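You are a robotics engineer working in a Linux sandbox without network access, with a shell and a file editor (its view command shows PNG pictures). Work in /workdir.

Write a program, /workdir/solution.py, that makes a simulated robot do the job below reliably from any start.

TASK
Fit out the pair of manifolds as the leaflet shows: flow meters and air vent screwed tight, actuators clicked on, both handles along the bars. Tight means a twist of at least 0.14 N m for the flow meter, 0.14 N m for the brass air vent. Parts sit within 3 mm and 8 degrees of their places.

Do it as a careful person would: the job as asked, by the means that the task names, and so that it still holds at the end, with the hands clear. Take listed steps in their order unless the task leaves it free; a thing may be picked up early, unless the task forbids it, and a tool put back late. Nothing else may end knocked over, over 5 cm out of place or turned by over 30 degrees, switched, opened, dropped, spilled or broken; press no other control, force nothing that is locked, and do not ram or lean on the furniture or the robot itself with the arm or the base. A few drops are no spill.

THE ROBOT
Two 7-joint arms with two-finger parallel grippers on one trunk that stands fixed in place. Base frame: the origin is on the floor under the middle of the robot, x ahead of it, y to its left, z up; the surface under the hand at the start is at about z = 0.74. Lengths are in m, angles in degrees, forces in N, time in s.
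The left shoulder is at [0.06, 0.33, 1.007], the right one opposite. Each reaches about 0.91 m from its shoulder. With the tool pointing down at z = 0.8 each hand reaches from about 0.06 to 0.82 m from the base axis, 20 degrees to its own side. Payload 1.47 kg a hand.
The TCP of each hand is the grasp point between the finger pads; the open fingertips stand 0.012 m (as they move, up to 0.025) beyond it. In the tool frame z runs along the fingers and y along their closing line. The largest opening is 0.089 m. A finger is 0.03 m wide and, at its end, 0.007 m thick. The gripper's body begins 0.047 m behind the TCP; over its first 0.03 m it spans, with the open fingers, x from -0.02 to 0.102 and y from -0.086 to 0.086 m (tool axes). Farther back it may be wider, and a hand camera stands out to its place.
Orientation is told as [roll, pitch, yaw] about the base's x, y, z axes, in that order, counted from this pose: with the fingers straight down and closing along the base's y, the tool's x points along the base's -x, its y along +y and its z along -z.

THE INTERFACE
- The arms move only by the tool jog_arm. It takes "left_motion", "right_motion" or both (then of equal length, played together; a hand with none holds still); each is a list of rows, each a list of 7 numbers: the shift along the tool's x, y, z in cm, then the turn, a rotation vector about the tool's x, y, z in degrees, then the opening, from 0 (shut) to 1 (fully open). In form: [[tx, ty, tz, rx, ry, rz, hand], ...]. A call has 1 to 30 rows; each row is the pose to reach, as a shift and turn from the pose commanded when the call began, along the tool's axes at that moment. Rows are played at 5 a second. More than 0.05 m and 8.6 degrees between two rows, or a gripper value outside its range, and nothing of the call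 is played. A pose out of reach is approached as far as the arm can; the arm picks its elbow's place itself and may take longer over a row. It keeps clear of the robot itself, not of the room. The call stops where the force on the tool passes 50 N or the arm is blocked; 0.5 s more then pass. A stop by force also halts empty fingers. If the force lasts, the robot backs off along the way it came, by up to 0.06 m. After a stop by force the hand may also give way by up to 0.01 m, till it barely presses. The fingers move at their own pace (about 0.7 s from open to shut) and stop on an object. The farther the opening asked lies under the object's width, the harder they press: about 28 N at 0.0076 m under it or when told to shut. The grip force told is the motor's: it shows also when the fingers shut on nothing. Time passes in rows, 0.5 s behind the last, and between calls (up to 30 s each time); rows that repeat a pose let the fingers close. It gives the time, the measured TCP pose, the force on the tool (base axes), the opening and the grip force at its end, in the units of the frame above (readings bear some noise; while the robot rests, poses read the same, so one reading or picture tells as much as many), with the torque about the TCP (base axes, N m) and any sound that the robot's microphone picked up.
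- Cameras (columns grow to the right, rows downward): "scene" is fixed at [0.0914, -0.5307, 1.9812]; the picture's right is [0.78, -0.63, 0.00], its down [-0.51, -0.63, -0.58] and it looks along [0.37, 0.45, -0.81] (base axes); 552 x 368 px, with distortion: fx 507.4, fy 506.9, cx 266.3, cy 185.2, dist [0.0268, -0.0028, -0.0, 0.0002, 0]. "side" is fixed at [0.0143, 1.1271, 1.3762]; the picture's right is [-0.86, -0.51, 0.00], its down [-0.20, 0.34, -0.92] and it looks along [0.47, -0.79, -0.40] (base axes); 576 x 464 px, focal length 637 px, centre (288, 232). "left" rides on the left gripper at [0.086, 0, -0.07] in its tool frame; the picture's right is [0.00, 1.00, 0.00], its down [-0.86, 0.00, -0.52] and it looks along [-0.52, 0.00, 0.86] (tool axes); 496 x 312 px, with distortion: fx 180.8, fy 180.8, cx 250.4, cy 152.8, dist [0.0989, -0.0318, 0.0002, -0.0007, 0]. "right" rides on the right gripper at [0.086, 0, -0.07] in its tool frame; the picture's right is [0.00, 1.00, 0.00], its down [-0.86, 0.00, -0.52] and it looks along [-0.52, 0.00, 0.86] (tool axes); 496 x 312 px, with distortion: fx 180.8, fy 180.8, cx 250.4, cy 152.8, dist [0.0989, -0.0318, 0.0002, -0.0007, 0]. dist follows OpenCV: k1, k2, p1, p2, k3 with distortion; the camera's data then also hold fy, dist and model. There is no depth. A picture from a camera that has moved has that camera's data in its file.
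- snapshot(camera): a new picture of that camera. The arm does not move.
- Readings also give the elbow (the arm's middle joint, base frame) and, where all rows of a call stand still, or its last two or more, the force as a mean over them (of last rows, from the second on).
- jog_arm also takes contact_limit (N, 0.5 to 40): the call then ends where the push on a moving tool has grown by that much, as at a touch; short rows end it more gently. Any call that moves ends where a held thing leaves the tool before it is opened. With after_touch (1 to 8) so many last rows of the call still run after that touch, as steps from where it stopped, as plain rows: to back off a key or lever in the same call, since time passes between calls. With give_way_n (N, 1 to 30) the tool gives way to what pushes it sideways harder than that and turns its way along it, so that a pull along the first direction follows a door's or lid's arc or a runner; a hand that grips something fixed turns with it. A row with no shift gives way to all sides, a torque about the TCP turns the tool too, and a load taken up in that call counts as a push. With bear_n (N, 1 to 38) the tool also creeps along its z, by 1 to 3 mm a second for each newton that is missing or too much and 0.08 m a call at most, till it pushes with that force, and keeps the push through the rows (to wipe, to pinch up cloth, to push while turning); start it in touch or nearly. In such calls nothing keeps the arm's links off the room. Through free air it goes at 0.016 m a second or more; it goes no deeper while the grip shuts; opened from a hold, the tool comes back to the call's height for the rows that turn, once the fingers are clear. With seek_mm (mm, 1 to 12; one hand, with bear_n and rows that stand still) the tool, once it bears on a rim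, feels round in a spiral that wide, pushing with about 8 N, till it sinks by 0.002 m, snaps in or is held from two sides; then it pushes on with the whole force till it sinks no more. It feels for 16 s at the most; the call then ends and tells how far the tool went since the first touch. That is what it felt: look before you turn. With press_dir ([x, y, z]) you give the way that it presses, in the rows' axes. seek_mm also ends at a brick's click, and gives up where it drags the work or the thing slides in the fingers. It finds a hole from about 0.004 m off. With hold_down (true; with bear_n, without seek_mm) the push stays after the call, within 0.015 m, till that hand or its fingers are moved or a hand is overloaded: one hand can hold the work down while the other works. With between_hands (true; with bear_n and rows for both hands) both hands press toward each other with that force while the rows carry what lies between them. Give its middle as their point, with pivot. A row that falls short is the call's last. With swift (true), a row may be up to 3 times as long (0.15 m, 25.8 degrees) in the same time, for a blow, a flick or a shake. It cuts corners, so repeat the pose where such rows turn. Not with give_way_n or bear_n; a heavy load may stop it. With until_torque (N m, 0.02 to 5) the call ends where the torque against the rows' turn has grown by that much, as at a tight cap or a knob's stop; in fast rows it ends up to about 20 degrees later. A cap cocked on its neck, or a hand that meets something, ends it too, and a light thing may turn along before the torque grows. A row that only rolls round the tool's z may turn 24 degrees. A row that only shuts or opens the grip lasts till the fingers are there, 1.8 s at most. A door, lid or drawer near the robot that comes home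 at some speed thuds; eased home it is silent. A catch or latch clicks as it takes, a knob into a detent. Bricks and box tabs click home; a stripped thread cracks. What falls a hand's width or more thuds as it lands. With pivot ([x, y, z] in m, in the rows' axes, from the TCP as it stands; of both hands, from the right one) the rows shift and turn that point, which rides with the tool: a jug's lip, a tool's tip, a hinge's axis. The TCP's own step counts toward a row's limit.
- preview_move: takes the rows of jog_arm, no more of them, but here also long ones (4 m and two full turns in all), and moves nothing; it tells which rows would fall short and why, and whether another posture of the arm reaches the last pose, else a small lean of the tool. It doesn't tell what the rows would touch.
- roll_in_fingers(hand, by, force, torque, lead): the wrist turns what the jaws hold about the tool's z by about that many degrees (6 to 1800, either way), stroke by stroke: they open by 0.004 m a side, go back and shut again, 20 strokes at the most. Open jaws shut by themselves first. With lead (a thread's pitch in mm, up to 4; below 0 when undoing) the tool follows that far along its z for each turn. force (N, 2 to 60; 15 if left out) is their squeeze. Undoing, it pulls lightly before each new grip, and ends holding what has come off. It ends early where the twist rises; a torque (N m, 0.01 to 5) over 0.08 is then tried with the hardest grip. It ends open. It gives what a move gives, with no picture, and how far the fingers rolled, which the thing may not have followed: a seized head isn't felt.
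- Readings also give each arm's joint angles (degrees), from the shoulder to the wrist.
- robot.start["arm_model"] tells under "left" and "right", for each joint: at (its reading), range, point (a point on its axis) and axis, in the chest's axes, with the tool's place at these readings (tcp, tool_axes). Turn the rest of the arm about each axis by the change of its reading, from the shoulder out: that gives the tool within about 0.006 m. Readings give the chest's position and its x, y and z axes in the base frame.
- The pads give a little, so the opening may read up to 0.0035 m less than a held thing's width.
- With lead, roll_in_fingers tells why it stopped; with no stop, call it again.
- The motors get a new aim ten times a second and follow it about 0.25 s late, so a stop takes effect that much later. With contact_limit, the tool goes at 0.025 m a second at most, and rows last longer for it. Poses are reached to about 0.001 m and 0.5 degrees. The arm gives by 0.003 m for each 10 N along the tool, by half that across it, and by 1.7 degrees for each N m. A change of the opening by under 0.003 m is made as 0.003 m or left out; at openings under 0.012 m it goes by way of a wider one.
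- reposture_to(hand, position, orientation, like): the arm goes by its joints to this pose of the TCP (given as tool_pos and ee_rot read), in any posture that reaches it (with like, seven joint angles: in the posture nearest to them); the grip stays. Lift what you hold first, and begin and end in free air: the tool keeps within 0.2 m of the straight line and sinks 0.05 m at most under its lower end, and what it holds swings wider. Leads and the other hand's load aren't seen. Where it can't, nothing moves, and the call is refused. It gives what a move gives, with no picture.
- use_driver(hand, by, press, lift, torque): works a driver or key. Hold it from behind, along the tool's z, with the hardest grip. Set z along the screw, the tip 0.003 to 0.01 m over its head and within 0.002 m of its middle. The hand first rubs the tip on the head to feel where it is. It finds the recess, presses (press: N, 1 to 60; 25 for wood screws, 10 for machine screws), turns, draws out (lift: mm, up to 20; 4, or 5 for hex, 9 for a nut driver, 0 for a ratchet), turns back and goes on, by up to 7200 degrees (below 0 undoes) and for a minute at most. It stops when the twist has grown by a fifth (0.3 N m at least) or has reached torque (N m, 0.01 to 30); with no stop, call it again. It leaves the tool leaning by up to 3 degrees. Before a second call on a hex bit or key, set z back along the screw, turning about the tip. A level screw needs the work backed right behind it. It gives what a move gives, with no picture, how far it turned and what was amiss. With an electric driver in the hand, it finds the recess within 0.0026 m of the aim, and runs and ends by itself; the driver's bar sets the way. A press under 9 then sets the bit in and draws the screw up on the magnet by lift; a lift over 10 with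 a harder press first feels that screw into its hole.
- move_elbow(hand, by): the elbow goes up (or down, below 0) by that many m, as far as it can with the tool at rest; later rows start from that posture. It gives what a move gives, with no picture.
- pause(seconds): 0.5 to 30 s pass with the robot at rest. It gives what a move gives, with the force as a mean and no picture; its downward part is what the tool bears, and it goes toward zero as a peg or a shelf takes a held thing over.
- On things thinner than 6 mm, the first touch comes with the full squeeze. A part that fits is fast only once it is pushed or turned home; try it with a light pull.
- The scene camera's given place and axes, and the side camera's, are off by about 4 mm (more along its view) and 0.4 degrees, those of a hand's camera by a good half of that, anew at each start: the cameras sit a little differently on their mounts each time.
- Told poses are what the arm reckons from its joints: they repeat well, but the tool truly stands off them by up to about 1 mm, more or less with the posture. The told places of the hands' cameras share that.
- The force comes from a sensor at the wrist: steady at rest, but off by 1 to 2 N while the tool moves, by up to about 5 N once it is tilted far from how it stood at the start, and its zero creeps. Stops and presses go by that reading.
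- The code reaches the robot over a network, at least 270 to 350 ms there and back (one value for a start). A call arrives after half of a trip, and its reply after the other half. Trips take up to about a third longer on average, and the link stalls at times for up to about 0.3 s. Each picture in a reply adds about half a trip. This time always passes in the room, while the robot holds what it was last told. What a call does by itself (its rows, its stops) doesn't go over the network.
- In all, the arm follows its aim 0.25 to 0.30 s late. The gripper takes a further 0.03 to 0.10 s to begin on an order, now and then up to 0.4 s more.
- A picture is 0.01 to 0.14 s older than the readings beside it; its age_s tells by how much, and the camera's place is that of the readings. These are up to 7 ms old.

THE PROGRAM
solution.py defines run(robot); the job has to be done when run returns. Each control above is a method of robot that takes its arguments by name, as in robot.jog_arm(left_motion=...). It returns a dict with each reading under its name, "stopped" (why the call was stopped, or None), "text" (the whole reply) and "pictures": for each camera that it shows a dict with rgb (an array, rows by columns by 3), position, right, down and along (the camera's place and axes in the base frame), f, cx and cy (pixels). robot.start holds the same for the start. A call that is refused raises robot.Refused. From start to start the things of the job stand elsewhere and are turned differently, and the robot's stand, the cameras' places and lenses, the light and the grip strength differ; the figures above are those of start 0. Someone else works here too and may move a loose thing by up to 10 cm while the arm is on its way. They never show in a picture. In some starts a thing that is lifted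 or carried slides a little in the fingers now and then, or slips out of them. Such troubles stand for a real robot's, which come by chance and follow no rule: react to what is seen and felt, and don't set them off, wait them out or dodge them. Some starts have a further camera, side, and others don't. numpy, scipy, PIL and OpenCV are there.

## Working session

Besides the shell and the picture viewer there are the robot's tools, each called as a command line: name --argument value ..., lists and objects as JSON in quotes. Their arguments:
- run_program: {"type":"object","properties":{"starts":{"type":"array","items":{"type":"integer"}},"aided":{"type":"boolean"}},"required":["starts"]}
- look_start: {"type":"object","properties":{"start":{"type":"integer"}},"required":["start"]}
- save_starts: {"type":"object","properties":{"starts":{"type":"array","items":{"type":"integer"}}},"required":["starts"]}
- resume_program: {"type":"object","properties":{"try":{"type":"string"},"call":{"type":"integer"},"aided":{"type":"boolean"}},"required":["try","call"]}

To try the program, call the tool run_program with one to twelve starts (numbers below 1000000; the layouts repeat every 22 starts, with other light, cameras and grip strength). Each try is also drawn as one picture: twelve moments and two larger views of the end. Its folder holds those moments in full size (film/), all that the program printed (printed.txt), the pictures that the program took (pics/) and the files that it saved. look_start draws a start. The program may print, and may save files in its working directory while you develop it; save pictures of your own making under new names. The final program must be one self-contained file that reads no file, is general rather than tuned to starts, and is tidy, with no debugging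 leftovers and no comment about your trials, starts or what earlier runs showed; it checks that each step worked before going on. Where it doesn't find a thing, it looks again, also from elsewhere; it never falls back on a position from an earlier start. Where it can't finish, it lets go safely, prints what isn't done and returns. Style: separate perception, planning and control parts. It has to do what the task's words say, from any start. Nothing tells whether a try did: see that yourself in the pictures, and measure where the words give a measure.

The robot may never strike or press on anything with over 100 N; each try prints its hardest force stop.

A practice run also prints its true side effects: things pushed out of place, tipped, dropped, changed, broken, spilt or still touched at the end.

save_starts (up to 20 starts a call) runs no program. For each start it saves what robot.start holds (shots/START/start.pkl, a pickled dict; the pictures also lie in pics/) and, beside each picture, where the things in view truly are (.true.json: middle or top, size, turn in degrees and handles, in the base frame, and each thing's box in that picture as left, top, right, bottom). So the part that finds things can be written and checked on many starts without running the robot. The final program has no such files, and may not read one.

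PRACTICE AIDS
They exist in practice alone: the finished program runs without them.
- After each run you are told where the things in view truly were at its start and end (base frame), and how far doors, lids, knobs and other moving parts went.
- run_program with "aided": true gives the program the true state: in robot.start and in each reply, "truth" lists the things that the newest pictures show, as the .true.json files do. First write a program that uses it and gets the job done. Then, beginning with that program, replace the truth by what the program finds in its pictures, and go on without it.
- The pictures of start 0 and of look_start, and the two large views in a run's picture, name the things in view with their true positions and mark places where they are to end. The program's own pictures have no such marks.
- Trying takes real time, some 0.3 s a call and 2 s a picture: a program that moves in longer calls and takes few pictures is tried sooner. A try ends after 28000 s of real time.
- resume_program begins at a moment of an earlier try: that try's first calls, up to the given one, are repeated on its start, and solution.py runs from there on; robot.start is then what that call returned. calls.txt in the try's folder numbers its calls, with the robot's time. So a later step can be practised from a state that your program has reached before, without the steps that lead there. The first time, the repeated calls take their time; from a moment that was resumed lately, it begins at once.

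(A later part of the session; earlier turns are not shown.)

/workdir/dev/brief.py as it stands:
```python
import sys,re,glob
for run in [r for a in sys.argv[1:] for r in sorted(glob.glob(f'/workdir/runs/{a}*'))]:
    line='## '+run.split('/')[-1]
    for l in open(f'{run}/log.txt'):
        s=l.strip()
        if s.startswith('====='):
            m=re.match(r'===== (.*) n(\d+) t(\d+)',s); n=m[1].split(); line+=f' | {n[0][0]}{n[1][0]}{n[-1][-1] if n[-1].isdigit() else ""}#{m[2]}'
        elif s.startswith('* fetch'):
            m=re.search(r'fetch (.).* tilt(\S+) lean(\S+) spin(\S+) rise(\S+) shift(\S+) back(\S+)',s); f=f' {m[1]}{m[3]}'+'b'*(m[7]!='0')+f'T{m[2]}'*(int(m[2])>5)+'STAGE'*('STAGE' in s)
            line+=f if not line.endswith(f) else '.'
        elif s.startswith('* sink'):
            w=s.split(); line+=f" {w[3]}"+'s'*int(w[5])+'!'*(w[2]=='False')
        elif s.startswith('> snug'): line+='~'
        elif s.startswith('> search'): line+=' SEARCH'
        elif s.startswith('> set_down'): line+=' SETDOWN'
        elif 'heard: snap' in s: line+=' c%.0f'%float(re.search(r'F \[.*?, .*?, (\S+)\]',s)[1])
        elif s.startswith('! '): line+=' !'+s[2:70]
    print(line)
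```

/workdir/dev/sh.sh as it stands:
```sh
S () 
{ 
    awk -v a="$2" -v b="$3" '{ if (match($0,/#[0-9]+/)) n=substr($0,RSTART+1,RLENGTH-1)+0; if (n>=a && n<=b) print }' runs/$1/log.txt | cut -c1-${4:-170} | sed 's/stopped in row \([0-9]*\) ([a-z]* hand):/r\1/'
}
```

run_program --starts '[22,23,24,27,36,38,40,42]' --aided true

```text
start 22: the program ran to its end; ended at 556 s after 247 calls; force stops 0; side effects: hm meter1 is still touched; picture: runs/023_start22/film.png
truly, at the start (base frame, m): red lock ring middle [0.703, 0.276, 0.747], turned -96.0 degrees; red lock ring middle [0.731, 0.348, 0.747], turned -91.0 degrees; red lock ring middle [0.781, 0.209, 0.747], turned -95.0 degrees; red lock ring middle [0.906, 0.318, 0.747], turned -67.0 degrees; red thermometer middle [0.667, -0.339, 0.764], turned -96.0 degrees; red butterfly handle middle [0.542, 0.448, 0.752], turned -39.0 degrees; blue thermometer middle [0.674, -0.269, 0.764], turned -96.0 degrees; blue butterfly handle middle [0.724, 0.44, 0.752], turned 9.0 degrees; flow meter middle [0.54, -0.254, 0.785], turned -96.0 degrees; valve actuator middle [0.471, 0.195, 0.766], turned -103.0 degrees; flow meter middle [0.605, -0.261, 0.785], turned -81.0 degrees; valve actuator middle [0.561, 0.33, 0.766], turned -62.0 degrees; flow meter middle [0.532, -0.324, 0.785], turned -66.0 degrees; valve actuator middle [0.633, 0.261, 0.766], turned -73.0 degrees; flow meter middle [0.597, -0.331, 0.785], turned -51.0 degrees; valve actuator middle [0.668, 0.368, 0.766], turned -113.0 degrees
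truly, at the end (base frame, m): red lock ring middle [0.703, 0.276, 0.747], turned -96.0 degrees; red lock ring middle [0.731, 0.348, 0.747], turned -91.0 degrees; red lock ring middle [0.781, 0.209, 0.747], turned -95.0 degrees; red lock ring middle [0.906, 0.318, 0.747], turned -67.0 degrees; red thermometer middle [0.667, -0.339, 0.764], turned -96.0 degrees; red butterfly handle middle [0.542, 0.448, 0.752], turned -39.0 degrees; blue thermometer middle [0.674, -0.269, 0.764], turned -96.0 degrees; blue butterfly handle middle [0.724, 0.44, 0.752], turned 9.0 degrees; flow meter middle [0.705, 0.115, 0.87], turned 132.0 degrees; valve actuator middle [0.471, 0.195, 0.766], turned -103.0 degrees; flow meter middle [0.504, -0.42, 0.848], turned -108.0 degrees; valve actuator middle [0.561, 0.33, 0.766], turned -62.0 degrees; flow meter middle [0.705, 0.055, 0.87], turned 174.0 degrees; valve actuator middle [0.633, 0.261, 0.766], turned -73.0 degrees; flow meter middle [0.51, -0.42, 0.775], turned -68.0 degrees; valve actuator middle [0.668, 0.368, 0.766], turned -113.0 degrees
Trouble: the flow meter has shifted in the fingers
A look is left out: there is no room to look from
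Trouble: the flow meter has shifted in the fingers
Trouble: the right arm does not reach its goal
Trouble: the right arm does not reach its goal
Trouble: the right arm does not reach its goal
Stopped: a part cannot be put down
Not done: flow meter 3, flow meter 4, air vent, lock ring 4, lock ring 3, lock ring 2, lock ring 1, actuator 4, actuator 3, actuator 2, actuator 1, blue thermometer, red thermometer, blue handle, red handle
calls 247 sim 556 s real 558 s cpu 34 s

start 23: the program ran to its end; ended at 1458 s after 690 calls; force stops 0; side effects: none; picture: runs/023_start23/film.png
truly, at the start (base frame, m): red lock ring middle [0.691, 0.262, 0.747], turned -93.0 degrees; red lock ring middle [0.697, 0.408, 0.747], turned -92.0 degrees; red lock ring middle [0.892, 0.277, 0.747], turned -121.0 degrees; red lock ring middle [0.834, 0.286, 0.747], turned -112.0 degrees; red thermometer middle [0.754, -0.351, 0.764], turned -67.0 degrees; red butterfly handle middle [0.584, 0.405, 0.752], turned -13.0 degrees; blue thermometer middle [0.726, -0.287, 0.764], turned -67.0 degrees; blue butterfly handle middle [0.66, 0.343, 0.752], turned -4.0 degrees; flow meter middle [0.602, -0.34, 0.785], turned -67.0 degrees; valve actuator middle [0.453, 0.168, 0.766], turned -90.0 degrees; flow meter middle [0.662, -0.314, 0.785], turned -52.0 degrees; valve actuator middle [0.517, 0.335, 0.766], turned -75.0 degrees; flow meter middle [0.63, -0.404, 0.785], turned -37.0 degrees; valve actuator middle [0.775, 0.204, 0.766], turned -115.0 degrees; flow meter middle [0.69, -0.379, 0.785], turned -22.0 degrees; valve actuator middle [0.585, 0.316, 0.766], turned -104.0 degrees
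truly, at the end (base frame, m): red lock ring middle [0.705, -0.005, 0.863], turned -33.0 degrees; red lock ring middle [0.705, -0.064, 0.863], turned -137.0 degrees; red lock ring middle [0.705, 0.116, 0.863], turned -137.0 degrees; red lock ring middle [0.705, 0.056, 0.863], turned -142.0 degrees; red thermometer middle [0.705, -0.125, 0.848], turned -89.0 degrees; red butterfly handle middle [0.705, 0.186, 0.86], turned -90.0 degrees; blue thermometer middle [0.605, -0.124, 0.823], turned -89.0 degrees; blue butterfly handle middle [0.605, 0.186, 0.835], turned -90.0 degrees; flow meter middle [0.705, -0.065, 0.87], turned 158.0 degrees; valve actuator middle [0.605, 0.055, 0.849], turned -136.0 degrees; flow meter middle [0.705, 0.115, 0.87], turned -170.0 degrees; valve actuator middle [0.605, -0.065, 0.849], turned -105.0 degrees; flow meter middle [0.705, -0.005, 0.87], turned -157.0 degrees; valve actuator middle [0.605, 0.115, 0.849], turned 6.0 degrees; flow meter middle [0.705, 0.055, 0.87], turned -140.0 degrees; valve actuator middle [0.605, -0.005, 0.849], turned -164.0 degrees
All parts are fitted.
calls 690 sim 1458 s real 1460 s cpu 52 s

start 24: the program ran to its end; ended at 1563 s after 749 calls; force stops 0; side effects: none; picture: runs/023_start24/film.png
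truly, at the start (base frame, m): red lock ring middle [0.736, 0.305, 0.747], turned -116.0 degrees; red lock ring middle [0.73, 0.36, 0.747], turned -90.0 degrees; red lock ring middle [0.905, 0.273, 0.747], turned -107.0 degrees; red lock ring middle [0.812, 0.276, 0.747], turned -94.0 degrees; red thermometer middle [0.683, -0.333, 0.764], turned -84.0 degrees; red butterfly handle middle [0.702, 0.479, 0.752], turned -7.0 degrees; blue thermometer middle [0.676, -0.264, 0.764], turned -84.0 degrees; blue butterfly handle middle [0.784, 0.418, 0.752], turned 18.0 degrees; flow meter middle [0.542, -0.277, 0.785], turned -84.0 degrees; valve actuator middle [0.548, 0.307, 0.766], turned -75.0 degrees; flow meter middle [0.607, -0.271, 0.785], turned -69.0 degrees; valve actuator middle [0.477, 0.294, 0.766], turned -56.0 degrees; flow meter middle [0.549, -0.347, 0.785], turned -54.0 degrees; valve actuator middle [0.662, 0.262, 0.766], turned -83.0 degrees; flow meter middle [0.614, -0.34, 0.785], turned -39.0 degrees; valve actuator middle [0.67, 0.363, 0.766], turned -67.0 degrees
truly, at the end (base frame, m): red lock ring middle [0.706, -0.065, 0.863], turned -118.0 degrees; red lock ring middle [0.706, -0.004, 0.863], turned -120.0 degrees; red lock ring middle [0.705, 0.116, 0.863], turned -121.0 degrees; red lock ring middle [0.705, 0.056, 0.863], turned -109.0 degrees; red thermometer middle [0.705, -0.125, 0.848], turned -89.0 degrees; red butterfly handle middle [0.705, 0.186, 0.86], turned -90.0 degrees; blue thermometer middle [0.605, -0.125, 0.823], turned -88.0 degrees; blue butterfly handle middle [0.605, 0.186, 0.835], turned -90.0 degrees; flow meter middle [0.705, -0.065, 0.87], turned 141.0 degrees; valve actuator middle [0.605, -0.065, 0.849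], turned -105.0 degrees; flow meter middle [0.705, -0.005, 0.87], turned 155.0 degrees; valve actuator middle [0.605, 0.055, 0.849], turned -117.0 degrees; flow meter middle [0.705, 0.055, 0.87], turned -175.0 degrees; valve actuator middle [0.605, 0.115, 0.849], turned -52.0 degrees; flow meter middle [0.705, 0.115, 0.87], turned -156.0 degrees; valve actuator middle [0.605, -0.005, 0.849], turned -126.0 degrees
All parts are fitted.
calls 749 sim 1562 s real 1594 s cpu 50 s

start 27: the program ran to its end; ended at 2025 s after 1005 calls; force stops 3, the hardest at 50 N; side effects: none; picture: runs/023_start27/film.png
truly, at the start (base frame, m): red lock ring middle [0.724, 0.214, 0.747], turned -58.0 degrees; red lock ring middle [0.678, 0.458, 0.747], turned -127.0 degrees; red lock ring middle [0.71, 0.326, 0.747], turned -63.0 degrees; red lock ring middle [0.735, 0.427, 0.747], turned -89.0 degrees; red thermometer middle [0.674, -0.312, 0.764], turned -96.0 degrees; red butterfly handle middle [0.563, 0.521, 0.752], turned -15.0 degrees; blue thermometer middle [0.682, -0.243, 0.764], turned -96.0 degrees; blue butterfly handle middle [0.808, 0.445, 0.752], turned -29.0 degrees; flow meter middle [0.548, -0.228, 0.785], turned -96.0 degrees; valve actuator middle [0.479, 0.321, 0.766], turned -95.0 degrees; flow meter middle [0.612, -0.235, 0.785], turned -81.0 degrees; valve actuator middle [0.512, 0.442, 0.766], turned -73.0 degrees; flow meter middle [0.54, -0.297, 0.785], turned -66.0 degrees; valve actuator middle [0.573, 0.353, 0.766], turned -111.0 degrees; flow meter middle [0.604, -0.304, 0.785], turned -51.0 degrees; valve actuator middle [0.605, 0.421, 0.766], turned -85.0 degrees
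truly, at the end (base frame, m): red lock ring middle [0.724, 0.214, 0.747], turned -58.0 degrees; red lock ring middle [0.678, 0.458, 0.747], turned -127.0 degrees; red lock ring middle [0.71, 0.326, 0.747], turned -63.0 degrees; red lock ring middle [0.735, 0.427, 0.747], turned -89.0 degrees; red thermometer middle [0.656, -0.075, 0.848], turned -87.0 degrees; red butterfly handle middle [0.655, 0.236, 0.86], turned -90.0 degrees; blue thermometer middle [0.556, -0.075, 0.823], turned -88.0 degrees; blue butterfly handle middle [0.555, 0.236, 0.835], turned -90.0 degrees; flow meter middle [0.655, 0.165, 0.875], turned -165.0 degrees; valve actuator middle [0.555, -0.015, 0.849], turned -125.0 degrees; flow meter middle [0.633, -0.485, 0.753], turned -160.0 degrees; valve actuator middle [0.555, 0.165, 0.849], turned 168.0 degrees; flow meter middle [0.534, -0.389, 0.753], turned -100.0 degrees; valve actuator middle [0.555, 0.045, 0.849], turned -171.0 degrees; flow meter middle [0.612, -0.42, 0.774], turned -16.0 degrees; valve actuator middle [0.555, 0.105, 0.849], turned -145.0 degrees
Trouble: the flow meter has shifted in the fingers
Trouble: the flow meter slipped out of the fingers
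A look is left out: there is no room to look from
Trouble: the right arm stopped in row 19 (right hand): the force on the tool passed its limit at 50 N (the readings are from after the stop); the commanded pose is now the measured one
Trouble: the right arm stopped in row 11 (right hand): the force on the tool passed its limit at 50 N (the readings are from after the stop); the commanded pose is now the measured one
A look is left out: there is no room to look from
Trouble: the right arm does not reach its goal
A look is left out: there is no room to look from
A look is left out: there is no room to look from
Trouble: no flow meter is to be seen
A look is left out: there is no room to look from
Trouble: no flow meter is to be seen
A look is left out: there is no room to look from
Trouble: no flow meter is to be seen
A look is left out: there is no room to look from
Trouble: there is no way to take the flow meter
Trouble: there is no way to take the flow meter
Trouble: there is no way to take the flow meter
Trouble: there is no way to take the flow meter
Trouble: there is no way to take the flow meter
Trouble: there is no way to take the flow meter
Trouble: there is no way to take the flow meter
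Trouble: there is no way to take the flow meter
Trouble: there is no way to take the flow meter
Trouble: there is no way to take the flow meter
Trouble: there is no way to take the flow meter
Trouble: there is no way to take the flow meter
Trouble: there is no way to take the flow meter
Trouble: there is no way to take the flow meter
Trouble: there is no way to take the flow meter
Trouble: there is no way to take the flow meter
Trouble: there is no way to take the flow meter
Trouble: the fingers missed the actuator
Not done: flow meter 1, flow meter 2, flow meter 3, flow meter 4, lock ring 4, lock ring 3, lock ring 2, lock ring 1
calls 1005 sim 2025 s real 2325 s cpu 568 s

start 36: the program ran to its end; ended at 2432 s after 1140 calls; force stops 0; side effects: none; picture: runs/023_start36/film.png
truly, at the start (base frame, m): red lock ring middle [0.782, 0.33, 0.747], turned -97.0 degrees; red lock ring middle [0.742, 0.474, 0.747], turned -105.0 degrees; red lock ring middle [0.849, 0.393, 0.747], turned -119.0 degrees; red lock ring middle [0.765, 0.407, 0.747], turned -117.0 degrees; red thermometer middle [0.628, -0.269, 0.764], turned -93.0 degrees; red butterfly handle middle [0.646, 0.501, 0.752], turned -33.0 degrees; blue thermometer middle [0.632, -0.2, 0.764], turned -93.0 degrees; blue butterfly handle middle [0.74, 0.552, 0.752], turned 7.0 degrees; flow meter middle [0.497, -0.192, 0.785], turned -93.0 degrees; valve actuator middle [0.513, 0.35, 0.766], turned -60.0 degrees; flow meter middle [0.562, -0.196, 0.785], turned -78.0 degrees; valve actuator middle [0.562, 0.512, 0.766], turned -102.0 degrees; flow meter middle [0.493, -0.262, 0.785], turned -63.0 degrees; valve actuator middle [0.593, 0.408, 0.766], turned -64.0 degrees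; flow meter middle [0.558, -0.265, 0.785], turned -48.0 degrees; valve actuator middle [0.667, 0.421, 0.766], turned -63.0 degrees
truly, at the end (base frame, m): red lock ring middle [0.705, 0.216, 0.863], turned -36.0 degrees; red lock ring middle [0.705, 0.035, 0.863], turned -150.0 degrees; red lock ring middle [0.705, 0.155, 0.863], turned -104.0 degrees; red lock ring middle [0.705, 0.095, 0.863], turned -149.0 degrees; red thermometer middle [0.705, -0.025, 0.848], turned -95.0 degrees; red butterfly handle middle [0.705, 0.286, 0.86], turned -90.0 degrees; blue thermometer middle [0.605, -0.025, 0.823], turned -88.0 degrees; blue butterfly handle middle [0.645, 0.26, 0.765], turned 101.0 degrees; flow meter middle [0.705, 0.095, 0.87], turned 132.0 degrees; valve actuator middle [0.605, 0.035, 0.849], turned -90.0 degrees; flow meter middle [0.705, 0.215, 0.87], turned 167.0 degrees; valve actuator middle [0.605, 0.095, 0.849], turned -174.0 degrees; flow meter middle [0.705, 0.155, 0.87], turned 178.0 degrees; valve actuator middle [0.605, 0.215, 0.849], turned -139.0 degrees; flow meter middle [0.705, 0.035, 0.87], turned 120.0 degrees; valve actuator middle [0.605, 0.155, 0.849], turned -138.0 degrees
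Trouble: the flow meter 3 does not go in
Trouble: the air vent does not go in
Trouble: the left arm does not reach its goal
A look is left out: there is no room to look from
HEARD 738 heard: thud | stopped in row 4 (left hand): the held thing left the tool
Trouble: the blue handle slipped out of the fingers
A look is left out: there is no room to look from
A look is left out: there is no room to look from
Trouble: the blue handle does not go in
A look is left out: there is no room to look from
A look is left out: there is no room to look from
Trouble: the blue handle does not go in
Trouble: the blue handle does not go in
Trouble: the blue handle slipped out of the fingers
Trouble: the blue handle slipped out of the fingers
A look is left out: there is no room to look from
Not done: blue handle
calls 1140 sim 2432 s real 2482 s cpu 122 s

start 38: the program ran to its end; ended at 1489 s after 675 calls; force stops 0; side effects: none; picture: runs/023_start38/film.png
truly, at the start (base frame, m): red lock ring middle [0.69, 0.285, 0.747], turned -83.0 degrees; red lock ring middle [0.705, 0.339, 0.747], turned -100.0 degrees; red lock ring middle [0.77, 0.273, 0.747], turned -88.0 degrees; red lock ring middle [0.764, 0.404, 0.747], turned -72.0 degrees; red thermometer middle [0.836, -0.368, 0.764], turned -89.0 degrees; red butterfly handle middle [0.623, 0.457, 0.752], turned 7.0 degrees; blue thermometer middle [0.835, -0.298, 0.764], turned -89.0 degrees; blue butterfly handle middle [0.721, 0.463, 0.752], turned -19.0 degrees; flow meter middle [0.7, -0.301, 0.785], turned -89.0 degrees; valve actuator middle [0.449, 0.281, 0.766], turned -52.0 degrees; flow meter middle [0.765, -0.3, 0.785], turned -74.0 degrees; valve actuator middle [0.504, 0.398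, 0.766], turned -51.0 degrees; flow meter middle [0.701, -0.371, 0.785], turned -59.0 degrees; valve actuator middle [0.775, 0.204, 0.766], turned -127.0 degrees; flow meter middle [0.766, -0.37, 0.785], turned -44.0 degrees; valve actuator middle [0.621, 0.286, 0.766], turned -126.0 degrees
truly, at the end (base frame, m): red lock ring middle [0.705, 0.055, 0.863], turned -97.0 degrees; red lock ring middle [0.705, -0.004, 0.863], turned -146.0 degrees; red lock ring middle [0.705, 0.116, 0.863], turned -103.0 degrees; red lock ring middle [0.705, -0.065, 0.863], turned -117.0 degrees; red thermometer middle [0.705, -0.124, 0.848], turned -89.0 degrees; red butterfly handle middle [0.705, 0.186, 0.86], turned -90.0 degrees; blue thermometer middle [0.605, -0.125, 0.823], turned -90.0 degrees; blue butterfly handle middle [0.605, 0.186, 0.835], turned -90.0 degrees; flow meter middle [0.705, 0.055, 0.87], turned 113.0 degrees; valve actuator middle [0.605, 0.055, 0.849], turned -111.0 degrees; flow meter middle [0.705, 0.115, 0.87], turned 170.0 degrees; valve actuator middle [0.605, -0.005, 0.849], turned -125.0 degrees; flow meter middle [0.705, -0.065, 0.87], turned 166.0 degrees; valve actuator middle [0.605, 0.115, 0.849], turned -7.0 degrees; flow meter middle [0.705, -0.005, 0.87], turned -178.0 degrees; valve actuator middle [0.605, -0.065, 0.849], turned -156.0 degrees
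All parts are fitted.
calls 675 sim 1489 s real 1494 s cpu 46 s

start 40: the program ran to its end; ended at 1561 s after 730 calls; force stops 0; side effects: none; picture: runs/023_start40/film.png
truly, at the start (base frame, m): red lock ring middle [0.731, 0.154, 0.747], turned -84.0 degrees; red lock ring middle [0.686, 0.352, 0.747], turned -70.0 degrees; red lock ring middle [0.794, 0.223, 0.747], turned -98.0 degrees; red lock ring middle [0.823, 0.284, 0.747], turned -59.0 degrees; red thermometer middle [0.584, -0.442, 0.764], turned -107.0 degrees; red butterfly handle middle [0.552, 0.38, 0.752], turned -8.0 degrees; blue thermometer middle [0.605, -0.376, 0.764], turned -107.0 degrees; blue butterfly handle middle [0.647, 0.419, 0.752], turned 3.0 degrees; flow meter middle [0.476, -0.335, 0.785], turned -107.0 degrees; valve actuator middle [0.473, 0.145, 0.766], turned -75.0 degrees; flow meter middle [0.538, -0.355, 0.785], turned -92.0 degrees; valve actuator middle [0.533, 0.237, 0.766], turned -78.0 degrees; flow meter middle [0.455, -0.402, 0.785], turned -77.0 degrees; valve actuator middle [0.605, 0.243, 0.766], turned -81.0 degrees; flow meter middle [0.517, -0.421, 0.785], turned -62.0 degrees; valve actuator middle [0.614, 0.31, 0.766], turned -96.0 degrees
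truly, at the end (base frame, m): red lock ring middle [0.731, 0.154, 0.747], turned -84.0 degrees; red lock ring middle [0.655, -0.054, 0.863], turned -100.0 degrees; red lock ring middle [0.655, 0.065, 0.863], turned -112.0 degrees; red lock ring middle [0.655, 0.006, 0.863], turned -119.0 degrees; red thermometer middle [0.656, -0.174, 0.848], turned -88.0 degrees; red butterfly handle middle [0.655, 0.136, 0.86], turned -90.0 degrees; blue thermometer middle [0.555, -0.175, 0.823], turned -87.0 degrees; blue butterfly handle middle [0.555, 0.136, 0.835], turned -90.0 degrees; flow meter middle [0.655, 0.065, 0.87], turned 138.0 degrees; valve actuator middle [0.555, -0.115, 0.849], turned -90.0 degrees; flow meter middle [0.655, 0.005, 0.87], turned 136.0 degrees; valve actuator middle [0.555, -0.055, 0.849], turned -149.0 degrees; flow meter middle [0.655, -0.055, 0.87], turned 163.0 degrees; valve actuator middle [0.555, 0.065, 0.849], turned -126.0 degrees; flow meter middle [0.511, -0.53, 0.774], turned -73.0 degrees; valve actuator middle [0.555, 0.005, 0.849], turned 174.0 degrees
Trouble: the right arm does not reach its goal
A look is left out: there is no room to look from
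A look is left out: there is no room to look from
Trouble: there is no way to take the flow meter
Trouble: there is no way to take the flow meter
Trouble: there is no way to take the flow meter
Trouble: there is no way to take the flow meter
Trouble: there is no way to take the flow meter
Trouble: there is no way to take the flow meter
Trouble: the fingers missed the actuator
Not done: flow meter 4, lock ring 4
calls 730 sim 1561 s real 1577 s cpu 82 s

start 42: the program ran to its end; ended at 2315 s after 1119 calls; force stops 0; side effects: none; picture: runs/023_start42/film.png
truly, at the start (base frame, m): red lock ring middle [0.727, 0.266, 0.747], turned -80.0 degrees; red lock ring middle [0.705, 0.367, 0.747], turned -112.0 degrees; red lock ring middle [0.877, 0.266, 0.747], turned -116.0 degrees; red lock ring middle [0.9, 0.322, 0.747], turned -91.0 degrees; red thermometer middle [0.595, -0.342, 0.764], turned -104.0 degrees; red butterfly handle middle [0.564, 0.421, 0.752], turned 10.0 degrees; blue thermometer middle [0.612, -0.274, 0.764], turned -104.0 degrees; blue butterfly handle middle [0.628, 0.479, 0.752], turned 1.0 degrees; flow meter middle [0.481, -0.242, 0.785], turned -104.0 degrees; valve actuator middle [0.518, 0.239, 0.766], turned -71.0 degrees; flow meter middle [0.544, -0.258, 0.785], turned -89.0 degrees; valve actuator middle [0.49, 0.349, 0.766], turned -120.0 degrees; flow meter middle [0.464, -0.31, 0.785], turned -74.0 degrees; valve actuator middle [0.665, 0.29, 0.766], turned -68.0 degrees; flow meter middle [0.527, -0.326, 0.785], turned -59.0 degrees; valve actuator middle [0.593, 0.361, 0.766], turned -81.0 degrees
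truly, at the end (base frame, m): red lock ring middle [0.705, 0.115, 0.863], turned -35.0 degrees; red lock ring middle [0.705, 0.055, 0.863], turned -144.0 degrees; red lock ring middle [0.877, 0.266, 0.747], turned -116.0 degrees; red lock ring middle [0.9, 0.322, 0.747], turned -91.0 degrees; red thermometer middle [0.595, -0.342, 0.764], turned -104.0 degrees; red butterfly handle middle [0.705, 0.186, 0.86], turned -90.0 degrees; blue thermometer middle [0.605, -0.125, 0.823], turned -87.0 degrees; blue butterfly handle middle [0.605, 0.186, 0.835], turned -90.0 degrees; flow meter middle [0.705, 0.115, 0.87], turned 139.0 degrees; valve actuator middle [0.605, 0.055, 0.849], turned -116.0 degrees; flow meter middle [0.705, 0.055, 0.87], turned 137.0 degrees; valve actuator middle [0.605, -0.065, 0.849], turned -150.0 degrees; flow meter middle [0.51, -0.42, 0.774], turned -67.0 degrees; valve actuator middle [0.605, 0.115, 0.849], turned -128.0 degrees; flow meter middle [0.616, -0.401, 0.753], turned -134.0 degrees; valve actuator middle [0.605, -0.005, 0.849], turned -141.0 degrees
Trouble: the flow meter is not where it seems to be
Trouble: the flow meter is not where it seems to be
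Trouble: the flow meter is not where it seems to be
Trouble: the flow meter is not where it seems to be
Trouble: the flow meter is not where it seems to be
Trouble: the flow meter is not where it seems to be
Trouble: the flow meter is not where it seems to be
Trouble: the flow meter is not where it seems to be
Trouble: the right arm does not reach its goal
A look is left out: there is no room to look from
Trouble: the flow meter 4 does not go in
A look is left out: there is no room to look from
A look is left out: there is no room to look from
A look is left out: there is no room to look from
Trouble: no flow meter is to be seen
A look is left out: there is no room to look from
Trouble: no flow meter is to be seen
A look is left out: there is no room to look from
Trouble: no flow meter is to be seen
A look is left out: there is no room to look from
Trouble: no flow meter is to be seen
Trouble: there is no way to take the red thermometer
Trouble: there is no way to take the red thermometer
Trouble: there is no way to take the red thermometer
Trouble: there is no way to take the red thermometer
Trouble: there is no way to take the red thermometer
Trouble: there is no way to take the red thermometer
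Not done: flow meter 3, flow meter 4, lock ring 4, lock ring 3, red thermometer
calls 1119 sim 2315 s real 2897 s cpu 886 s
```

```bash
cd /workdir; python dev/brief.py 023 | sed 's/ ![a-z_]* there is no way to take the/ NOWAY/g; s/ ![a-z_]* no flow meter is to be seen/ UNSEEN/g' | cut -c1-1300
```

```text
## 023_start22 | fm1#33 l20 -0.6~ | fm2#99 r20. !take the flow meter has shifted in the fingers SETDOWN SEARCH | fm2#154 r20. -0.7s~ | fm3#227 r20 !take the flow meter has shifted in the fingers SETDOWN !set_down the right arm does not reach its goal SETDOWN !set_down the right arm does not reach its goal SETDOWN !set_down the right arm does not reach its goal
## 023_start23 | fm1#33 r30 -0.4s~ | fm2#104 r20 -0.4~ | fm3#176 r20 -0.2s~ | fm4#247 SEARCH r10 -0.1s~ | av#322 r20 0.1~ | lr4#390 l20 0.1 | lr3#412 l20 -0.7 | lr2#431 l40b 0.3 | lr1#453 l55b 0.6 | a44#476 l0 -0.8 c22 | a33#508 l0 -0.5 c28 | a22#540 l0 -0.7 c29 | a11#571 l-10 0.7 c26 | bt#604 r0 0.4s | rt#627 r10 0.5 | bh#648 l0 -0.0s | rh#670 l0 -0.3s
## 023_start24 | fm1#33 r30 0.4~ | fm2#103 r20 0.3~ | fm3#176 r20 0.0~~~~~ | fm4#310 r10 0.2~ | av#378 r0 -0.4s~ | lr4#446 l20 -1.2s | lr3#468 l20 -0.0s! -0.2s | lr2#496 l30b 0.2s | lr1#520 l60b 0.5s | a44#543 l0 -0.3 c23 | a33#575 l0 0.2s c28 | a22#607 l0 -0.2 c20 | a11#636 l0 0.0 c26 | bt#666 r0 0.5 | rt#687 r0 0.8 | bh#707 l10 0.4s | rh#729 l0 -0.2s
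## 023_start27 | fm1#32 l20. 7.4sss! 7.1s! !seat the flow meter has shifted in the fingers SETDOWN !set_down the flow meter slipped out of the fingers SEARCH | fm1#104 r30. !seat the right arm stopped in row 19 (right hand): the force on the  SETDOWN SEARCH | fm1#131 r30 !seat the right arm stopped in row 11 (right hand): the force on the  SETDOWN SEARCH | fm1#181 SEARCH r30 !seat the right arm does not reach its goal SETDOWN SEARCH | fm1#258 SEARCH | fm1#372 SEARCH | fm2#491 SEARCH | fm2#607 SEARCH NOWAY flow meter | fm2#712 NOWAY flow meter | fm2#712 NOWAY flow meter | fm2#712 NOWAY flow meter | fm2#712 NOWAY flow meter | fm3#712 NOWAY flow meter | fm3#712 NOWAY flow meter | fm3#712 NOWAY flow meter | fm3#712 NOWAY flow meter | fm3#712 NOWAY flow meter | fm3#712 NOWAY flow meter | fm4#712 NOWAY flow meter | fm4#712 NOWAY flow meter | fm4#712 NOWAY flow meter | fm4#712 NOWAY flow meter | fm4#712 NOWAY flow meter | fm4#712 NOWAY flow meter | av#712 r0 1.1s~ | a44#781 l0 !take the fingers missed the actuator | a44#792 l0 -0.0 c30 | a33#822 l0 -0.0 c21 | a22#852 l0 -0.0 c32 | a11#883 l0 0.3s c28 | bt#914 r0 0.2 | rt#935 r0 0.2 | bh#955 l20 4.4s! 0.1s | rh#985 l0 -0.1
## 023_start36 | fm1#32 l10 0.2~ | fm2#99 l10 0.1~ | fm3#167 r30 -4.4! -6.2! !seat the flow meter 3 does not go in SETDOWN SEARCH | fm3#201 l10 -0.3~ | fm4#271 r20 0.6~ | av#347 r10. -3.9! -4.1! !seat the air vent does not go in SETDOWN SEARCH | av#379 r10 0.5~ | lr4#444 l10 0.3 | lr3#466 l10 -1.9 | lr2#486 l40b 0.3 | lr1#509 l-5 -0.0s | a44#531 l0 -0.2 c20 | a33#560 l0 10.4ss! 10.1s! !seat the left arm does not reach its goal SETDOWN SEARCH | a33#594 l0 -0.3 c30 | a22#625 l0 0.2 c21 | a11#654 l0 0.0 c22 | bt#683 r0 0.3s | rt#704 r10 0.3 | bh#724 l10 !seat the blue handle slipped out of the fingers SEARCH | bh#774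 SEARCH l0 14.2s! 13.8s! !seat the blue handle does not go in SETDOWN SEARCH | bh#913 SEARCH l0 13.8s! 14.0s! !seat the blue handle does not go in SETDOWN SEARCH | bh#990 l0 14.1s! 13.6s! !seat the blue handle does not go in SETDOWN SEARCH | bh#1026 l0 SEARCH l0 !take the blue handle slipped out of the fingers SEARCH | bh#1062 l0 0.3s !seat the blue handle slipped out of the fingers SEARCH | rh#1118 l0 0.0s
## 023_start38 | fm1#33 r30 -0.3~ | fm2#106 r20 1.0~ | fm3#180 r20 0.0~ | fm4#248 r10 0.1~ | av#315 r40 -0.1~ | lr4#383 l20 0.0 | lr3#404 l20 0.2 | lr2#423 l10 -0.0 | lr1#442 l10 0.3 | a44#462 l0 -0.1 c26 | a33#495 l0 -0.0 c27 | a22#526 l0 -0.0 c33 | a11#558 l-7.5 -0.4 c21 | bt#590 r40 0.6 | rt#611 r30 0.6 | bh#631 l0 -0.0s | rh#653 l0 0.4
## 023_start40 | fm1#32 r10 0.0~ | fm2#102 r10 -0.1s! !seat the right arm does not reach its goal SETDOWN SEARCH | fm2#164 r10 -0.4s~ | fm3#233 r0 -0.1~ | fm4#302 SEARCH NOWAY flow meter | fm4#374 NOWAY flow meter | fm4#374 NOWAY flow meter | fm4#374 NOWAY flow meter | fm4#374 NOWAY flow meter | fm4#374 NOWAY flow meter | av#374 r0 0.2s! -0.1~ | lr3#452 l10 0.1 | lr2#472 l20 0.1 | lr1#492 l40b 0.2s | a44#516 l0 !take the fingers missed the actuator | a44#526 l0 -0.3 c23 | a33#555 l0 -0.3 c25 | a22#586 l0 -0.3 c16 | a11#614 l0 -0.3 c27 | bt#644 r0 0.7s | rt#665 r0 0.2s | bh#686 l0 0.1s | rh#708 l0 0.1s
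## 023_start42 | fm1#34 l10. 0.1~ | fm2#105 r20. r20. r20. | fm2#120 r20. r20. r20. | fm2#132 r20. r20 -0.0~ | fm3#204 r20. r20. r20. | fm3#220 r20. r20. r20. | fm3#232 r20. r20. r20. | fm3#244 r20. r20. r20. | fm3#256 r20. r20. r20. | fm3#268 r20. r20. r20. | fm4#280 r10. -0.6s! !seat the right arm does not reach its goal SETDOWN SEARCH | fm4#315 r10. -3.9! -3.8! !seat the flow meter 4 does not go in SETDOWN SEARCH | fm4#347 r10 SEARCH r10 SEARCH | fm4#472 SEARCH | fm4#589 SEARCH r10 SEARCH | fm4#716 SEARCH | av#830 r0 -0.3~ | lr2#895 l10 0.2s | lr1#916 l10 0.2 | a44#937 l0 -0.1 c18 | a33#966 l0 -0.3 c23 | a22#997 l0 0.0 c29 | a11#1028 l0 -0.2 c31 | bt#1059 r0 0.3 | rt#1079 NOWAY red thermometer | rt#1079 NOWAY red thermometer | rt#1079 NOWAY red thermometer | rt#1079 NOWAY red thermometer | rt#1079 NOWAY red thermometer | rt#1079 NOWAY red thermometer | bh#1079 l0 0.0 | rh#1099 l0 -0.1
```

```bash
cd /workdir; . dev/sh.sh; S 023_start22 99 125 210; echo ....; S 023_start22 227 247 230
```

```text
 #99 t237 l jog5 [704.7 115.1 951.3] h20 l10 F [-0.1, 0.1, 0.0] Tz -0.01 o33.5  
===== flow meter 2 n99 t237 real247
* fetch right flow meter [596.8 -331.3 750.5] tilt0 lean20 spin0 rise2 shift0 back0 (1.2s)
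> park 
 #100 t242 l jog11 [417.8 418.2 1029.2] h0 l0 F [-0.2, 0.2, -0.3] Tz -0.01 o33.5 J-10,-22,-3,128,-1,73,-12 
 #101 t243 l jog1 [419.7 419.9 1030.8] h0 l0 F [0.1, -0.1, 0.1] Tz -0.01 o33.5  
 #102 t244 l rep0 [419.7 419.8 1029.6] h-0 l0 F [0.2, 0.0, 0.3] Tz -0.01 o33.5 J-5,-21,-8,127,-3,74,-12 
#103 t246 r jog7 [596.4 -330.6 867.0] h1 l20 F [0.1, 0.1, 0.6] Tz 0.01 o34.1 J2,10,-2,130,2,20,-2 
#104 snapshot right
* update missing {} rack [635 -299 740] (0.8s)
* fetch right flow meter [596.6 -329.9 750.5] tilt0 lean20 spin0 rise2 shift0 back0 (1.3s)
#105 t250 r jog1 [595.3 -329.9 866.4] h-0 l20 F [0.0, -0.1, 0.5] Tz 0.02 o34.1  
#106 snapshot right
* update missing {} rack [635 -299 740] (0.7s)
> take 
 #107 t252 r jog1 [595.4 -329.7 866.5] h-0 l20 F [-0.2, -0.1, 0.3] Tz 0.01 o34.1  
 #108 t256 r jog11 con=7.0 [595.4 -329.7 802.1] h-0 l20 F [-0.1, -0.1, 0.2] Tz 0.02 o34.1 J2,19,-2,132,2,10,-1 
 #109 snapshot right
 * sight_resting flow meter d[-0.31 -0.29 0.01] r[-0. -0.  0.] sh0.84 true-est [1.3 -0.9 0.5] tilt 0/0.0 yaw -51/-0 (0.1s)
 #110 t258 r jog1 [595.4 -329.7 802.2] h-0 l20 F [-0.2, -0.1, 0.3] Tz 0.02 o34.1  
 #111 t259 r jog1 [595.3 -329.7 802.2] h-0 l20 F [-0.2, 0.1, 0.2] Tz 0.01 o24.8  
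 #112 t261 r jog6 [595.3 -330.3 865.8] h-0 l20 F [-0.1, -0.2, -0.4] Tz 0.02 o15.5 J2,10,-2,131,1,19,-0 
 #113 t263 r jog4 [595.0 -330.4 866.3] h-0 l20 F [0.1, -0.2, -0.4] Tz 0.02 o15.5  
 ! take the flow meter has shifted in the fingers
> set_down 
 #114 t264 r jog2 [594.7 -330.3 910.2] h-0 l20 F [0.1, -0.3, -0.4] Tz 0.02 o15.5  
 #115 t266 r jog4 [509.9 -419.1 909.9] h-11 l20 F [-0.2, -0.1, 0.1] Tz 0.01 o15.5  
 #116 t267 r jog1 [510.1 -421.1 881.4] h-11 l20 F [-0.2, -0.3, 0.1] Tz 0.03 o15.5  
 #117 t271 r jog13 con=7.0 [510.7 -420.6 819.8] h-11 l20 F [-0.2, 0.1, 0.9] Tz 0.02 o15.5 J-3,5,-8,148,5,7,-4 r13 TOUCH
 #118 t273 r jog1 [510.7 -420.5 819.8] h-11 l20 F [-0.1, 0.0, 0.4] Tz 0.01 o24.8  
 #119 t275 r jog6 [509.8 -420.1 881.8] h-11 l20 F [-0.2, -0.3, 0.1] Tz 0.03 o24.8 J-3,-5,-9,146,-2,19,1 
 > search 
  #120 t276 r jog2 [485.2 -414.9 946.5] h-11 l28 F [0.0, 0.0, 0.5] Tz 0.01 o24.8  
  #121 t278 r jog1 [485.2 -414.9 946.7] h-11 l28 F [-0.1, -0.3, 0.3] Tz 0.04 o88.3  
  #122 snapshot right
  * update missing {'flow meter': 1} rack [635 -299 740] (0.3s)
  #123 snapshot right
  * update missing {'flow meter': 1} rack [635 -299 740] (0.2s)
  #124 t282 r jog4 [524.2 -301.5 946.6] h3 l28 F [-0.1, -0.6, 0.2] Tz 0.05 o88.3  
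  #125 snapshot right
  * update missing {'flow meter': 1} rack [635 -299 740] (0.3s)
....
 #227 t523 l jog6 [704.1 55.0 952.0] h20 l20 F [0.1, 0.0, -0.1] Tz -0.01 o33.5 J27,37,1,72,-18,58,56 
===== flow meter 3 n227 t523 real527
* fetch right flow meter [604.0 -260.7 750.5] tilt0 lean20 spin15 rise2 shift0 back0 (0.8s)
> park 
 #228 t527 l jog12 [417.3 418.8 1030.4] h0 l0 F [0.0, 0.1, 0.4] Tz -0.01 o33.5 J2,-22,-14,128,-5,74,-9 
 #229 t528 l jog1 [420.5 419.6 1030.5] h0 l0 F [-0.2, 0.0, 0.1] Tz -0.01 o33.5  
 #230 t530 l rep0 [420.8 420.3 1030.0] h-0 l0 F [-0.1, -0.2, 0.1] Tz -0.01 o33.5 J-3,-21,-9,127,-3,74,-11 
#231 t532 r jog8 [604.2 -260.8 866.4] h15 l20 F [0.0, -0.3, 0.7] Tz 0.03 o33.5 J8,12,-1,127,8,21,-15 
#232 snapshot right
* update missing {'flow meter': 1} rack [635 -299 740] (0.6s)
> take 
 #233 t535 r jog1 [603.9 -261.0 866.3] h15 l20 F [-0.1, -0.3, 0.5] Tz 0.02 o33.5  
 #234 t538 r jog11 con=7.0 [603.4 -260.6 801.5] h15 l20 F [-0.4, -0.2, 0.3] Tz 0.02 o33.5 J6,20,1,129,10,11,-17 
 #235 snapshot right
 * sight_resting flow meter d[-0.32 -0.02 0.00] r[ 0.1 -0.  -0. ] sh0.82 true-est [1.3 -0.4 0.5] tilt 0/0.1 yaw -81/-0 (0.0s)
 #236 t540 r jog1 [603.5 -260.8 801.7] h15 l20 F [0.0, -0.4, 0.4] Tz 0.04 o33.5  
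 #237 t541 r jog1 [603.3 -260.8 802.4] h15 l20 F [-0.4, -0.1, 0.7] Tz 0.01 o24.8  
 #238 t544 r jog6 [603.2 -261.3 866.3] h14 l20 F [-0.4, -0.3, -0.3] Tz 0.02 o16.1 J8,12,-1,128,7,21,-14 
 #239 t545 r jog4 [603.3 -261.1 866.1] h15 l20 F [-0.3, -0.3, -0.1] Tz 0.02 o16.1  
 ! take the flow meter has shifted in the fingers
> set_down 
 #240 t547 r jog2 [602.3 -260.9 909.5] h14 l20 F [-0.3, 0.1, -0.7] Tz 0.0 o16.1  
 #241 t549 r jog5 [509.8 -419.8 909.3] h-12 l20 F [-0.1, -0.2, 0.0] Tz 0.03 o16.1  
 #242 t550 r jog1 [511.7 -420.3 888.0] h-12 l20 F [-1.1, 0.0, 10.0] Tz 0.02 o16.1  
 #243 t551 r jog2 [507.7 -419.8 903.2] h-11 l20 F [-0.5, 0.0, 0.0] Tz 0.02 o16.1  
 ! set_down the right arm does not reach its goal
> set_down 
 #244 t552 r jog1 [511.9 -419.7 887.5] h-12 l20 F [-1.7, 0.1, 9.6] Tz 0.04 o16.1  
 #245 t554 r jog1 [507.1 -420.1 898.1] h-11 l20 F [-0.2, -0.1, -0.3] Tz 0.02 o16.1  
 ! set_down the right arm does not reach its goal
> set_down 
 #246 t555 r jog1 [511.6 -420.2 887.6] h-11 l20 F [-1.3, 0.0, 8.8] Tz 0.03 o16.1  
 #247 t556 r jog1 [504.8 -419.4 891.8] h-11 l19 F [-0.4, 0.2, -0.3] Tz 0.01 o16.1  
 ! set_down the right arm does not reach its goal
```

```bash
cd /workdir; . dev/sh.sh; S 023_start27 32 62 250
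```

```text
#32 snapshot left
* update missing {} rack [644 -274 740] (1.0s)
===== flow meter 1 n32 t70 real81
* fetch left flow meter [548.8 -228.3 750.5] tilt0 lean20 spin315 rise2 shift0 back0 (2.1s)
#33 t78 l jog13 [549.5 -227.2 868.0] h-45 l20 F [-0.2, 0.3, 0.4] Tz -0.01 o33.9 J34,49,22,72,-26,44,17 
#34 t80 l jog1 [547.7 -229.1 864.8] h-45 l20 F [0.0, 0.1, 0.3] Tz 0.0 o33.9  
#35 snapshot left
* update missing {} rack [644 -274 740] (0.8s)
* fetch left flow meter [548.1 -228.6 750.5] tilt0 lean20 spin315 rise2 shift0 back0 (2.1s)
#36 t85 l jog1 [547.8 -229.0 864.9] h-45 l20 F [0.0, 0.2, 0.3] Tz 0.0 o33.9  
#37 snapshot left
* update missing {} rack [644 -274 740] (0.7s)
> take 
 #38 t88 l jog1 [547.9 -228.9 865.8] h-45 l20 F [-0.1, 0.2, 0.2] Tz 0.0 o33.9  
 #39 t91 l jog11 con=7.0 [547.1 -228.6 801.2] h-45 l20 F [-0.5, 0.1, 0.3] Tz 0.02 o33.9 J36,54,20,73,-27,37,20 
 #40 snapshot left
 * sight_resting flow meter d[-0.60 0.08 0.01] r[-0.2  0.1 -0. ] sh0.72 true-est [0.4 0.4 0.5] tilt 0/0.2 yaw -96/0 (0.1s)
 #41 t93 l jog1 [547.3 -228.7 801.4] h-45 l20 F [-0.4, 0.1, 0.4] Tz 0.01 o33.9  
 #42 t94 l jog1 [546.8 -227.6 802.2] h-45 l20 F [-0.2, 0.4, 0.3] Tz 0.0 o24.6  
 #43 t96 l jog6 [546.7 -228.1 866.1] h-45 l20 F [-0.2, -0.1, 0.1] Tz 0.0 o24.6 J34,49,22,72,-25,44,17 
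> seat 
 #44 t98 l jog2 [546.7 -227.6 909.4] h-45 l20 F [-0.1, 0.2, -0.7] Tz -0.01 o24.6  
 #45 t102 l jog11 [654.4 164.3 922.5] h0 l20 F [-0.4, 0.2, -0.2] Tz -0.01 o24.6 J6,19,11,107,-15,36,28 
 #46 t104 l jog1 [654.0 165.3 923.2] h0 l20 F [-0.4, 0.2, -0.3] Tz -0.01 o24.6  
 #47 snapshot left
 * sight_slot d[0.18 -0.56 -0.00] r[ 0. -0.  0.] sh0.92 (0.0s)
 > sink true-est [-0.0 0.8 -7.5] tilt 0/0.2 yaw -56/45
 #48 t106 l jog1 [654.5 165.0 908.7] h0 l20 F [-0.3, 0.1, -0.3] Tz -0.01 o24.6  
 #49 t108 l jog17 con=3.0 [654.4 164.9 900.2] h0 l20 F [-0.4, 0.1, 0.4] Tz -0.01 o24.6 J7,20,10,109,-17,33,29 r8 TOUCH
 #50 t112 l jog2 bea=8.0 [654.0 165.0 900.2] h-0 l21 F [0.2, -0.7, 0.9] Tz -0.02 o24.6  the left tool went since the first touch: [-0.0004, 0.0001, 0.0] | r2 it sank and bears again, or is held from two sides
 #51 t120 l jog2 bea=8.0 [653.3 164.9 900.1] h0 l22 F [0.9, -0.1, -0.1] Tz -0.03 o24.6  the left tool went since the first touch: [-0.0005, 0.0, -0.0001] | r2 it sank and bears again, or is held from two sides
 #52 t128 l jog2 bea=8.0 [652.9 165.0 899.9] h-0 l23 F [-0.3, 0.2, 0.5] Tz -0.03 o24.6  the left tool went since the first touch: [-0.0004, 0.0001, -0.0001] | r2 it sank and bears again, or is held from two sides
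 * sink False 7.4 seeks 3
 #53 t131 l jog2 [653.3 165.1 922.2] h-0 l23 F [-0.4, 0.4, -0.2] Tz -0.02 o24.6  
 #54 t132 l jog1 [654.0 166.2 923.6] h0 l20 F [0.0, 0.5, -0.3] Tz -0.03 o24.6  
 #55 snapshot left
 * sight_slot d[0.15 -0.57 -0.00] r[ 0. -0.  0.] sh0.89 (0.0s)
 > sink true-est [-0.0 0.8 -7.9] tilt 3/0.1 yaw -56/45
 #56 t134 l jog1 [655.0 164.9 909.9] h0 l20 F [0.3, 0.1, 0.2] Tz 0.0 o24.6  
 #57 t137 l jog18 con=3.0 [655.0 164.8 903.8] h0 l20 F [1.1, -0.1, 0.2] Tz -0.02 o24.6 J8,20,10,108,-16,33,29 r8 TOUCH
 #58 t154 l jog2 bea=8.0 [653.9 165.0 899.8] h-1 l21 F [4.3, -2.0, 5.8] Tz 0.01 o24.6  the left tool went since the first touch: [-0.0002, 0.0001, -0.0003]
 #59 t155 l jog1 [653.9 165.0 899.8] h-1 l21 F [10.1, -4.0, -5.1] Tz -0.01 o24.6  
 * sink False 7.1 seeks 1
 #60 t157 l jog2 [652.5 165.0 902.2] h-1 l19 F [23.0, -9.2, -32.3] Tz 0.0 o24.6  
 #61 t158 l jog1 [652.0 165.1 902.3] h-1 l21 F [16.1, -6.9, -28.3] Tz -0.01 o24.6  
 #62 t159 l jog2 [650.0 165.1 915.5] h-2 l20 F [0.1, -0.6, 1.2] Tz -0.01 o15.6  r2 the force on the tool passed its limit at 50 N (the readings are from after the stop)
```

```bash
cd /workdir; . dev/sh.sh; S 023_start36 172 193 200; S 023_start36 352 366 200
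```

```text
#172 snapshot right
* update missing {} rack [596 -232 740] (0.7s)
> take 
 #173 t411 r jog1 [556.9 -268.3 862.3] h60 l30 F [-0.3, 0.7, 2.2] Tz -0.07 o33.9  
 #174 t414 r jog11 con=7.0 [557.0 -268.6 797.2] h60 l30 F [-0.7, 0.6, 2.1] Tz -0.09 o33.9 J9,17,-8,130,62,31,-112 
 #175 snapshot right
 * sight_resting flow meter d[1.42 2.44 -0.00] r[-0.  -0.1  0. ] sh0.70 true-est [-1.2 -0.6 11.0] tilt 0/0.1 yaw -48/0 (0.0s)
 #176 t416 r jog1 [558.3 -266.6 797.2] h60 l30 F [-0.6, 0.4, 2.4] Tz -0.08 o33.9  
 #177 t417 r jog1 [558.4 -266.5 798.3] h60 l30 F [-1.7, 0.4, 5.0] Tz -0.08 o27.9  
 #178 t419 r jog6 [557.6 -266.6 862.2] h60 l30 F [-0.7, 0.4, 1.5] Tz -0.08 o27.9 J10,8,-10,130,50,36,-100 
> seat 
 #179 t421 r jog2 [557.5 -266.8 909.9] h60 l30 F [-0.4, 0.5, 1.6] Tz -0.06 o27.9  
 #180 t424 r jog10 [703.8 93.3 931.3] h60 l30 F [-0.3, 0.7, 1.6] Tz -0.06 o27.9 J34,46,-6,65,27,45,-45 
 #181 t425 r jog1 [704.0 93.0 931.3] h60 l30 F [-0.7, 0.8, 1.9] Tz -0.09 o27.9  
 #182 snapshot right
 * sight_slot d[0.42 0.80 -0.00] r[-0.  0. -0.] sh0.79 (0.0s)
 > sink true-est [-0.0 -1.9 11.0] tilt 2/0.2 yaw -46/-0
 #183 t427 r jog1 [704.3 93.7 915.7] h60 l30 F [-0.7, 0.9, 1.6] Tz -0.09 o27.9  
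 #184 t431 r jog17 con=3.0 [705.0 94.4 894.9] h60 l30 F [-0.7, 0.6, 1.7] Tz -0.09 o27.9 J33,49,-5,67,28,40,-46 
 * sink False -4.4 seeks 0
 #185 t433 r jog4 [704.7 94.4 930.9] h60 l30 F [-0.4, 0.7, 1.6] Tz -0.07 o27.9  
 #186 t434 r jog1 [704.3 93.2 930.6] h61 l30 F [-0.5, 0.6, 1.7] Tz -0.08 o27.9  
 #187 snapshot right
 * sight_slot d[0.42 0.28 -0.00] r[-0. -0.  0.] sh0.85 (0.0s)
 > sink true-est [0.6 -2.0 10.7] tilt 2/0.3 yaw -46/0
 #188 t436 r jog1 [704.9 94.1 917.4] h60 l30 F [-0.7, 0.5, 2.3] Tz -0.08 o27.9  
 #189 t437 r jog1 [703.9 92.9 913.5] h60 l30 F [-0.6, 0.9, 1.5] Tz -0.09 o27.9  
 #190 t441 r jog17 con=3.0 [704.1 93.6 893.1] h60 l30 F [-0.4, 0.6, 1.8] Tz -0.07 o27.9 J33,49,-4,67,27,41,-46 
 * sink False -6.2 seeks 0
 #191 t444 r jog4 [703.3 93.1 928.9] h60 l30 F [-0.3, 0.4, 1.9] Tz -0.06 o27.9  
 #192 t445 r jog1 [703.4 93.1 928.6] h60 l30 F [-0.2, 0.5, 1.9] Tz -0.06 o27.9  
 ! seat the flow meter 3 does not go in
> set_down 
 #193 t448 r jog12 [607.8 -364.1 887.0] h-4 l30 F [-0.2, 1.1, -0.2] Tz -0.06 o27.9 J32,10,-34,134,24,8,-18 
#352 t813 r jog1 [690.8 -239.8 859.9] h15 l10 F [0.3, 0.2, 0.3] Tz 0.0 o40.5  
#353 snapshot right
* update missing {} rack [596 -232 740] (0.5s)
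> take 
 #354 t816 r jog1 [691.0 -238.3 859.8] h15 l10 F [0.1, -0.1, 0.0] Tz 0.0 o40.5  
 #355 t819 r jog11 con=7.0 [690.3 -238.8 798.0] h15 l10 F [-0.3, 0.4, 0.3] Tz -0.01 o40.5 J7,37,1,97,1,36,-8 
 #356 snapshot right
 * sight_resting air vent d[0.00 0.00 0.00] r[0. 0. 0.] sh0.37  (0.1s)
 #357 t820 r jog1 [690.4 -238.8 798.3] h15 l10 F [-0.4, 0.3, 0.2] Tz -0.01 o40.5  
 #358 t822 r jog1 [690.3 -239.2 797.6] h15 l10 F [0.1, -0.2, 0.2] Tz 0.0 o32.1  
 #359 t824 r jog6 [690.6 -239.9 859.8] h15 l10 F [-0.4, 0.3, -1.0] Tz -0.01 o32.1 J7,32,1,95,1,44,-8 
> seat 
 #360 t826 r jog2 [691.0 -238.9 909.7] h15 l10 F [-0.2, 0.0, -0.6] Tz -0.01 o32.1  
 #361 t828 r jog5 [705.3 -85.9 930.6] h46 l10 F [-0.3, 0.3, -0.6] Tz -0.02 o32.1  
 #362 t830 r jog1 [704.5 -84.9 928.6] h46 l10 F [-0.2, -0.1, -0.7] Tz -0.01 o32.1  
 #363 snapshot right
 * sight_slot d[0.19 0.64 -0.01] r[0. 0. 0.] sh0.92 (0.0s)
 > sink 
 #364 t832 r jog1 [704.6 -84.6 914.3] h45 l10 F [-0.2, 0.6, -1.3] Tz -0.02 o32.1  
 #365 t836 r jog17 con=3.0 [705.6 -84.3 894.6] h45 l10 F [-0.6, -0.2, 2.2] Tz 0.0 o32.1 J13,42,10,72,-2,58,-24 
 * sink False -3.9 seeks 0
 #366 t838 r jog4 [705.4 -84.5 929.2] h45 l10 F [-0.1, 0.3, -0.6] Tz -0.02 o32.1  
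```

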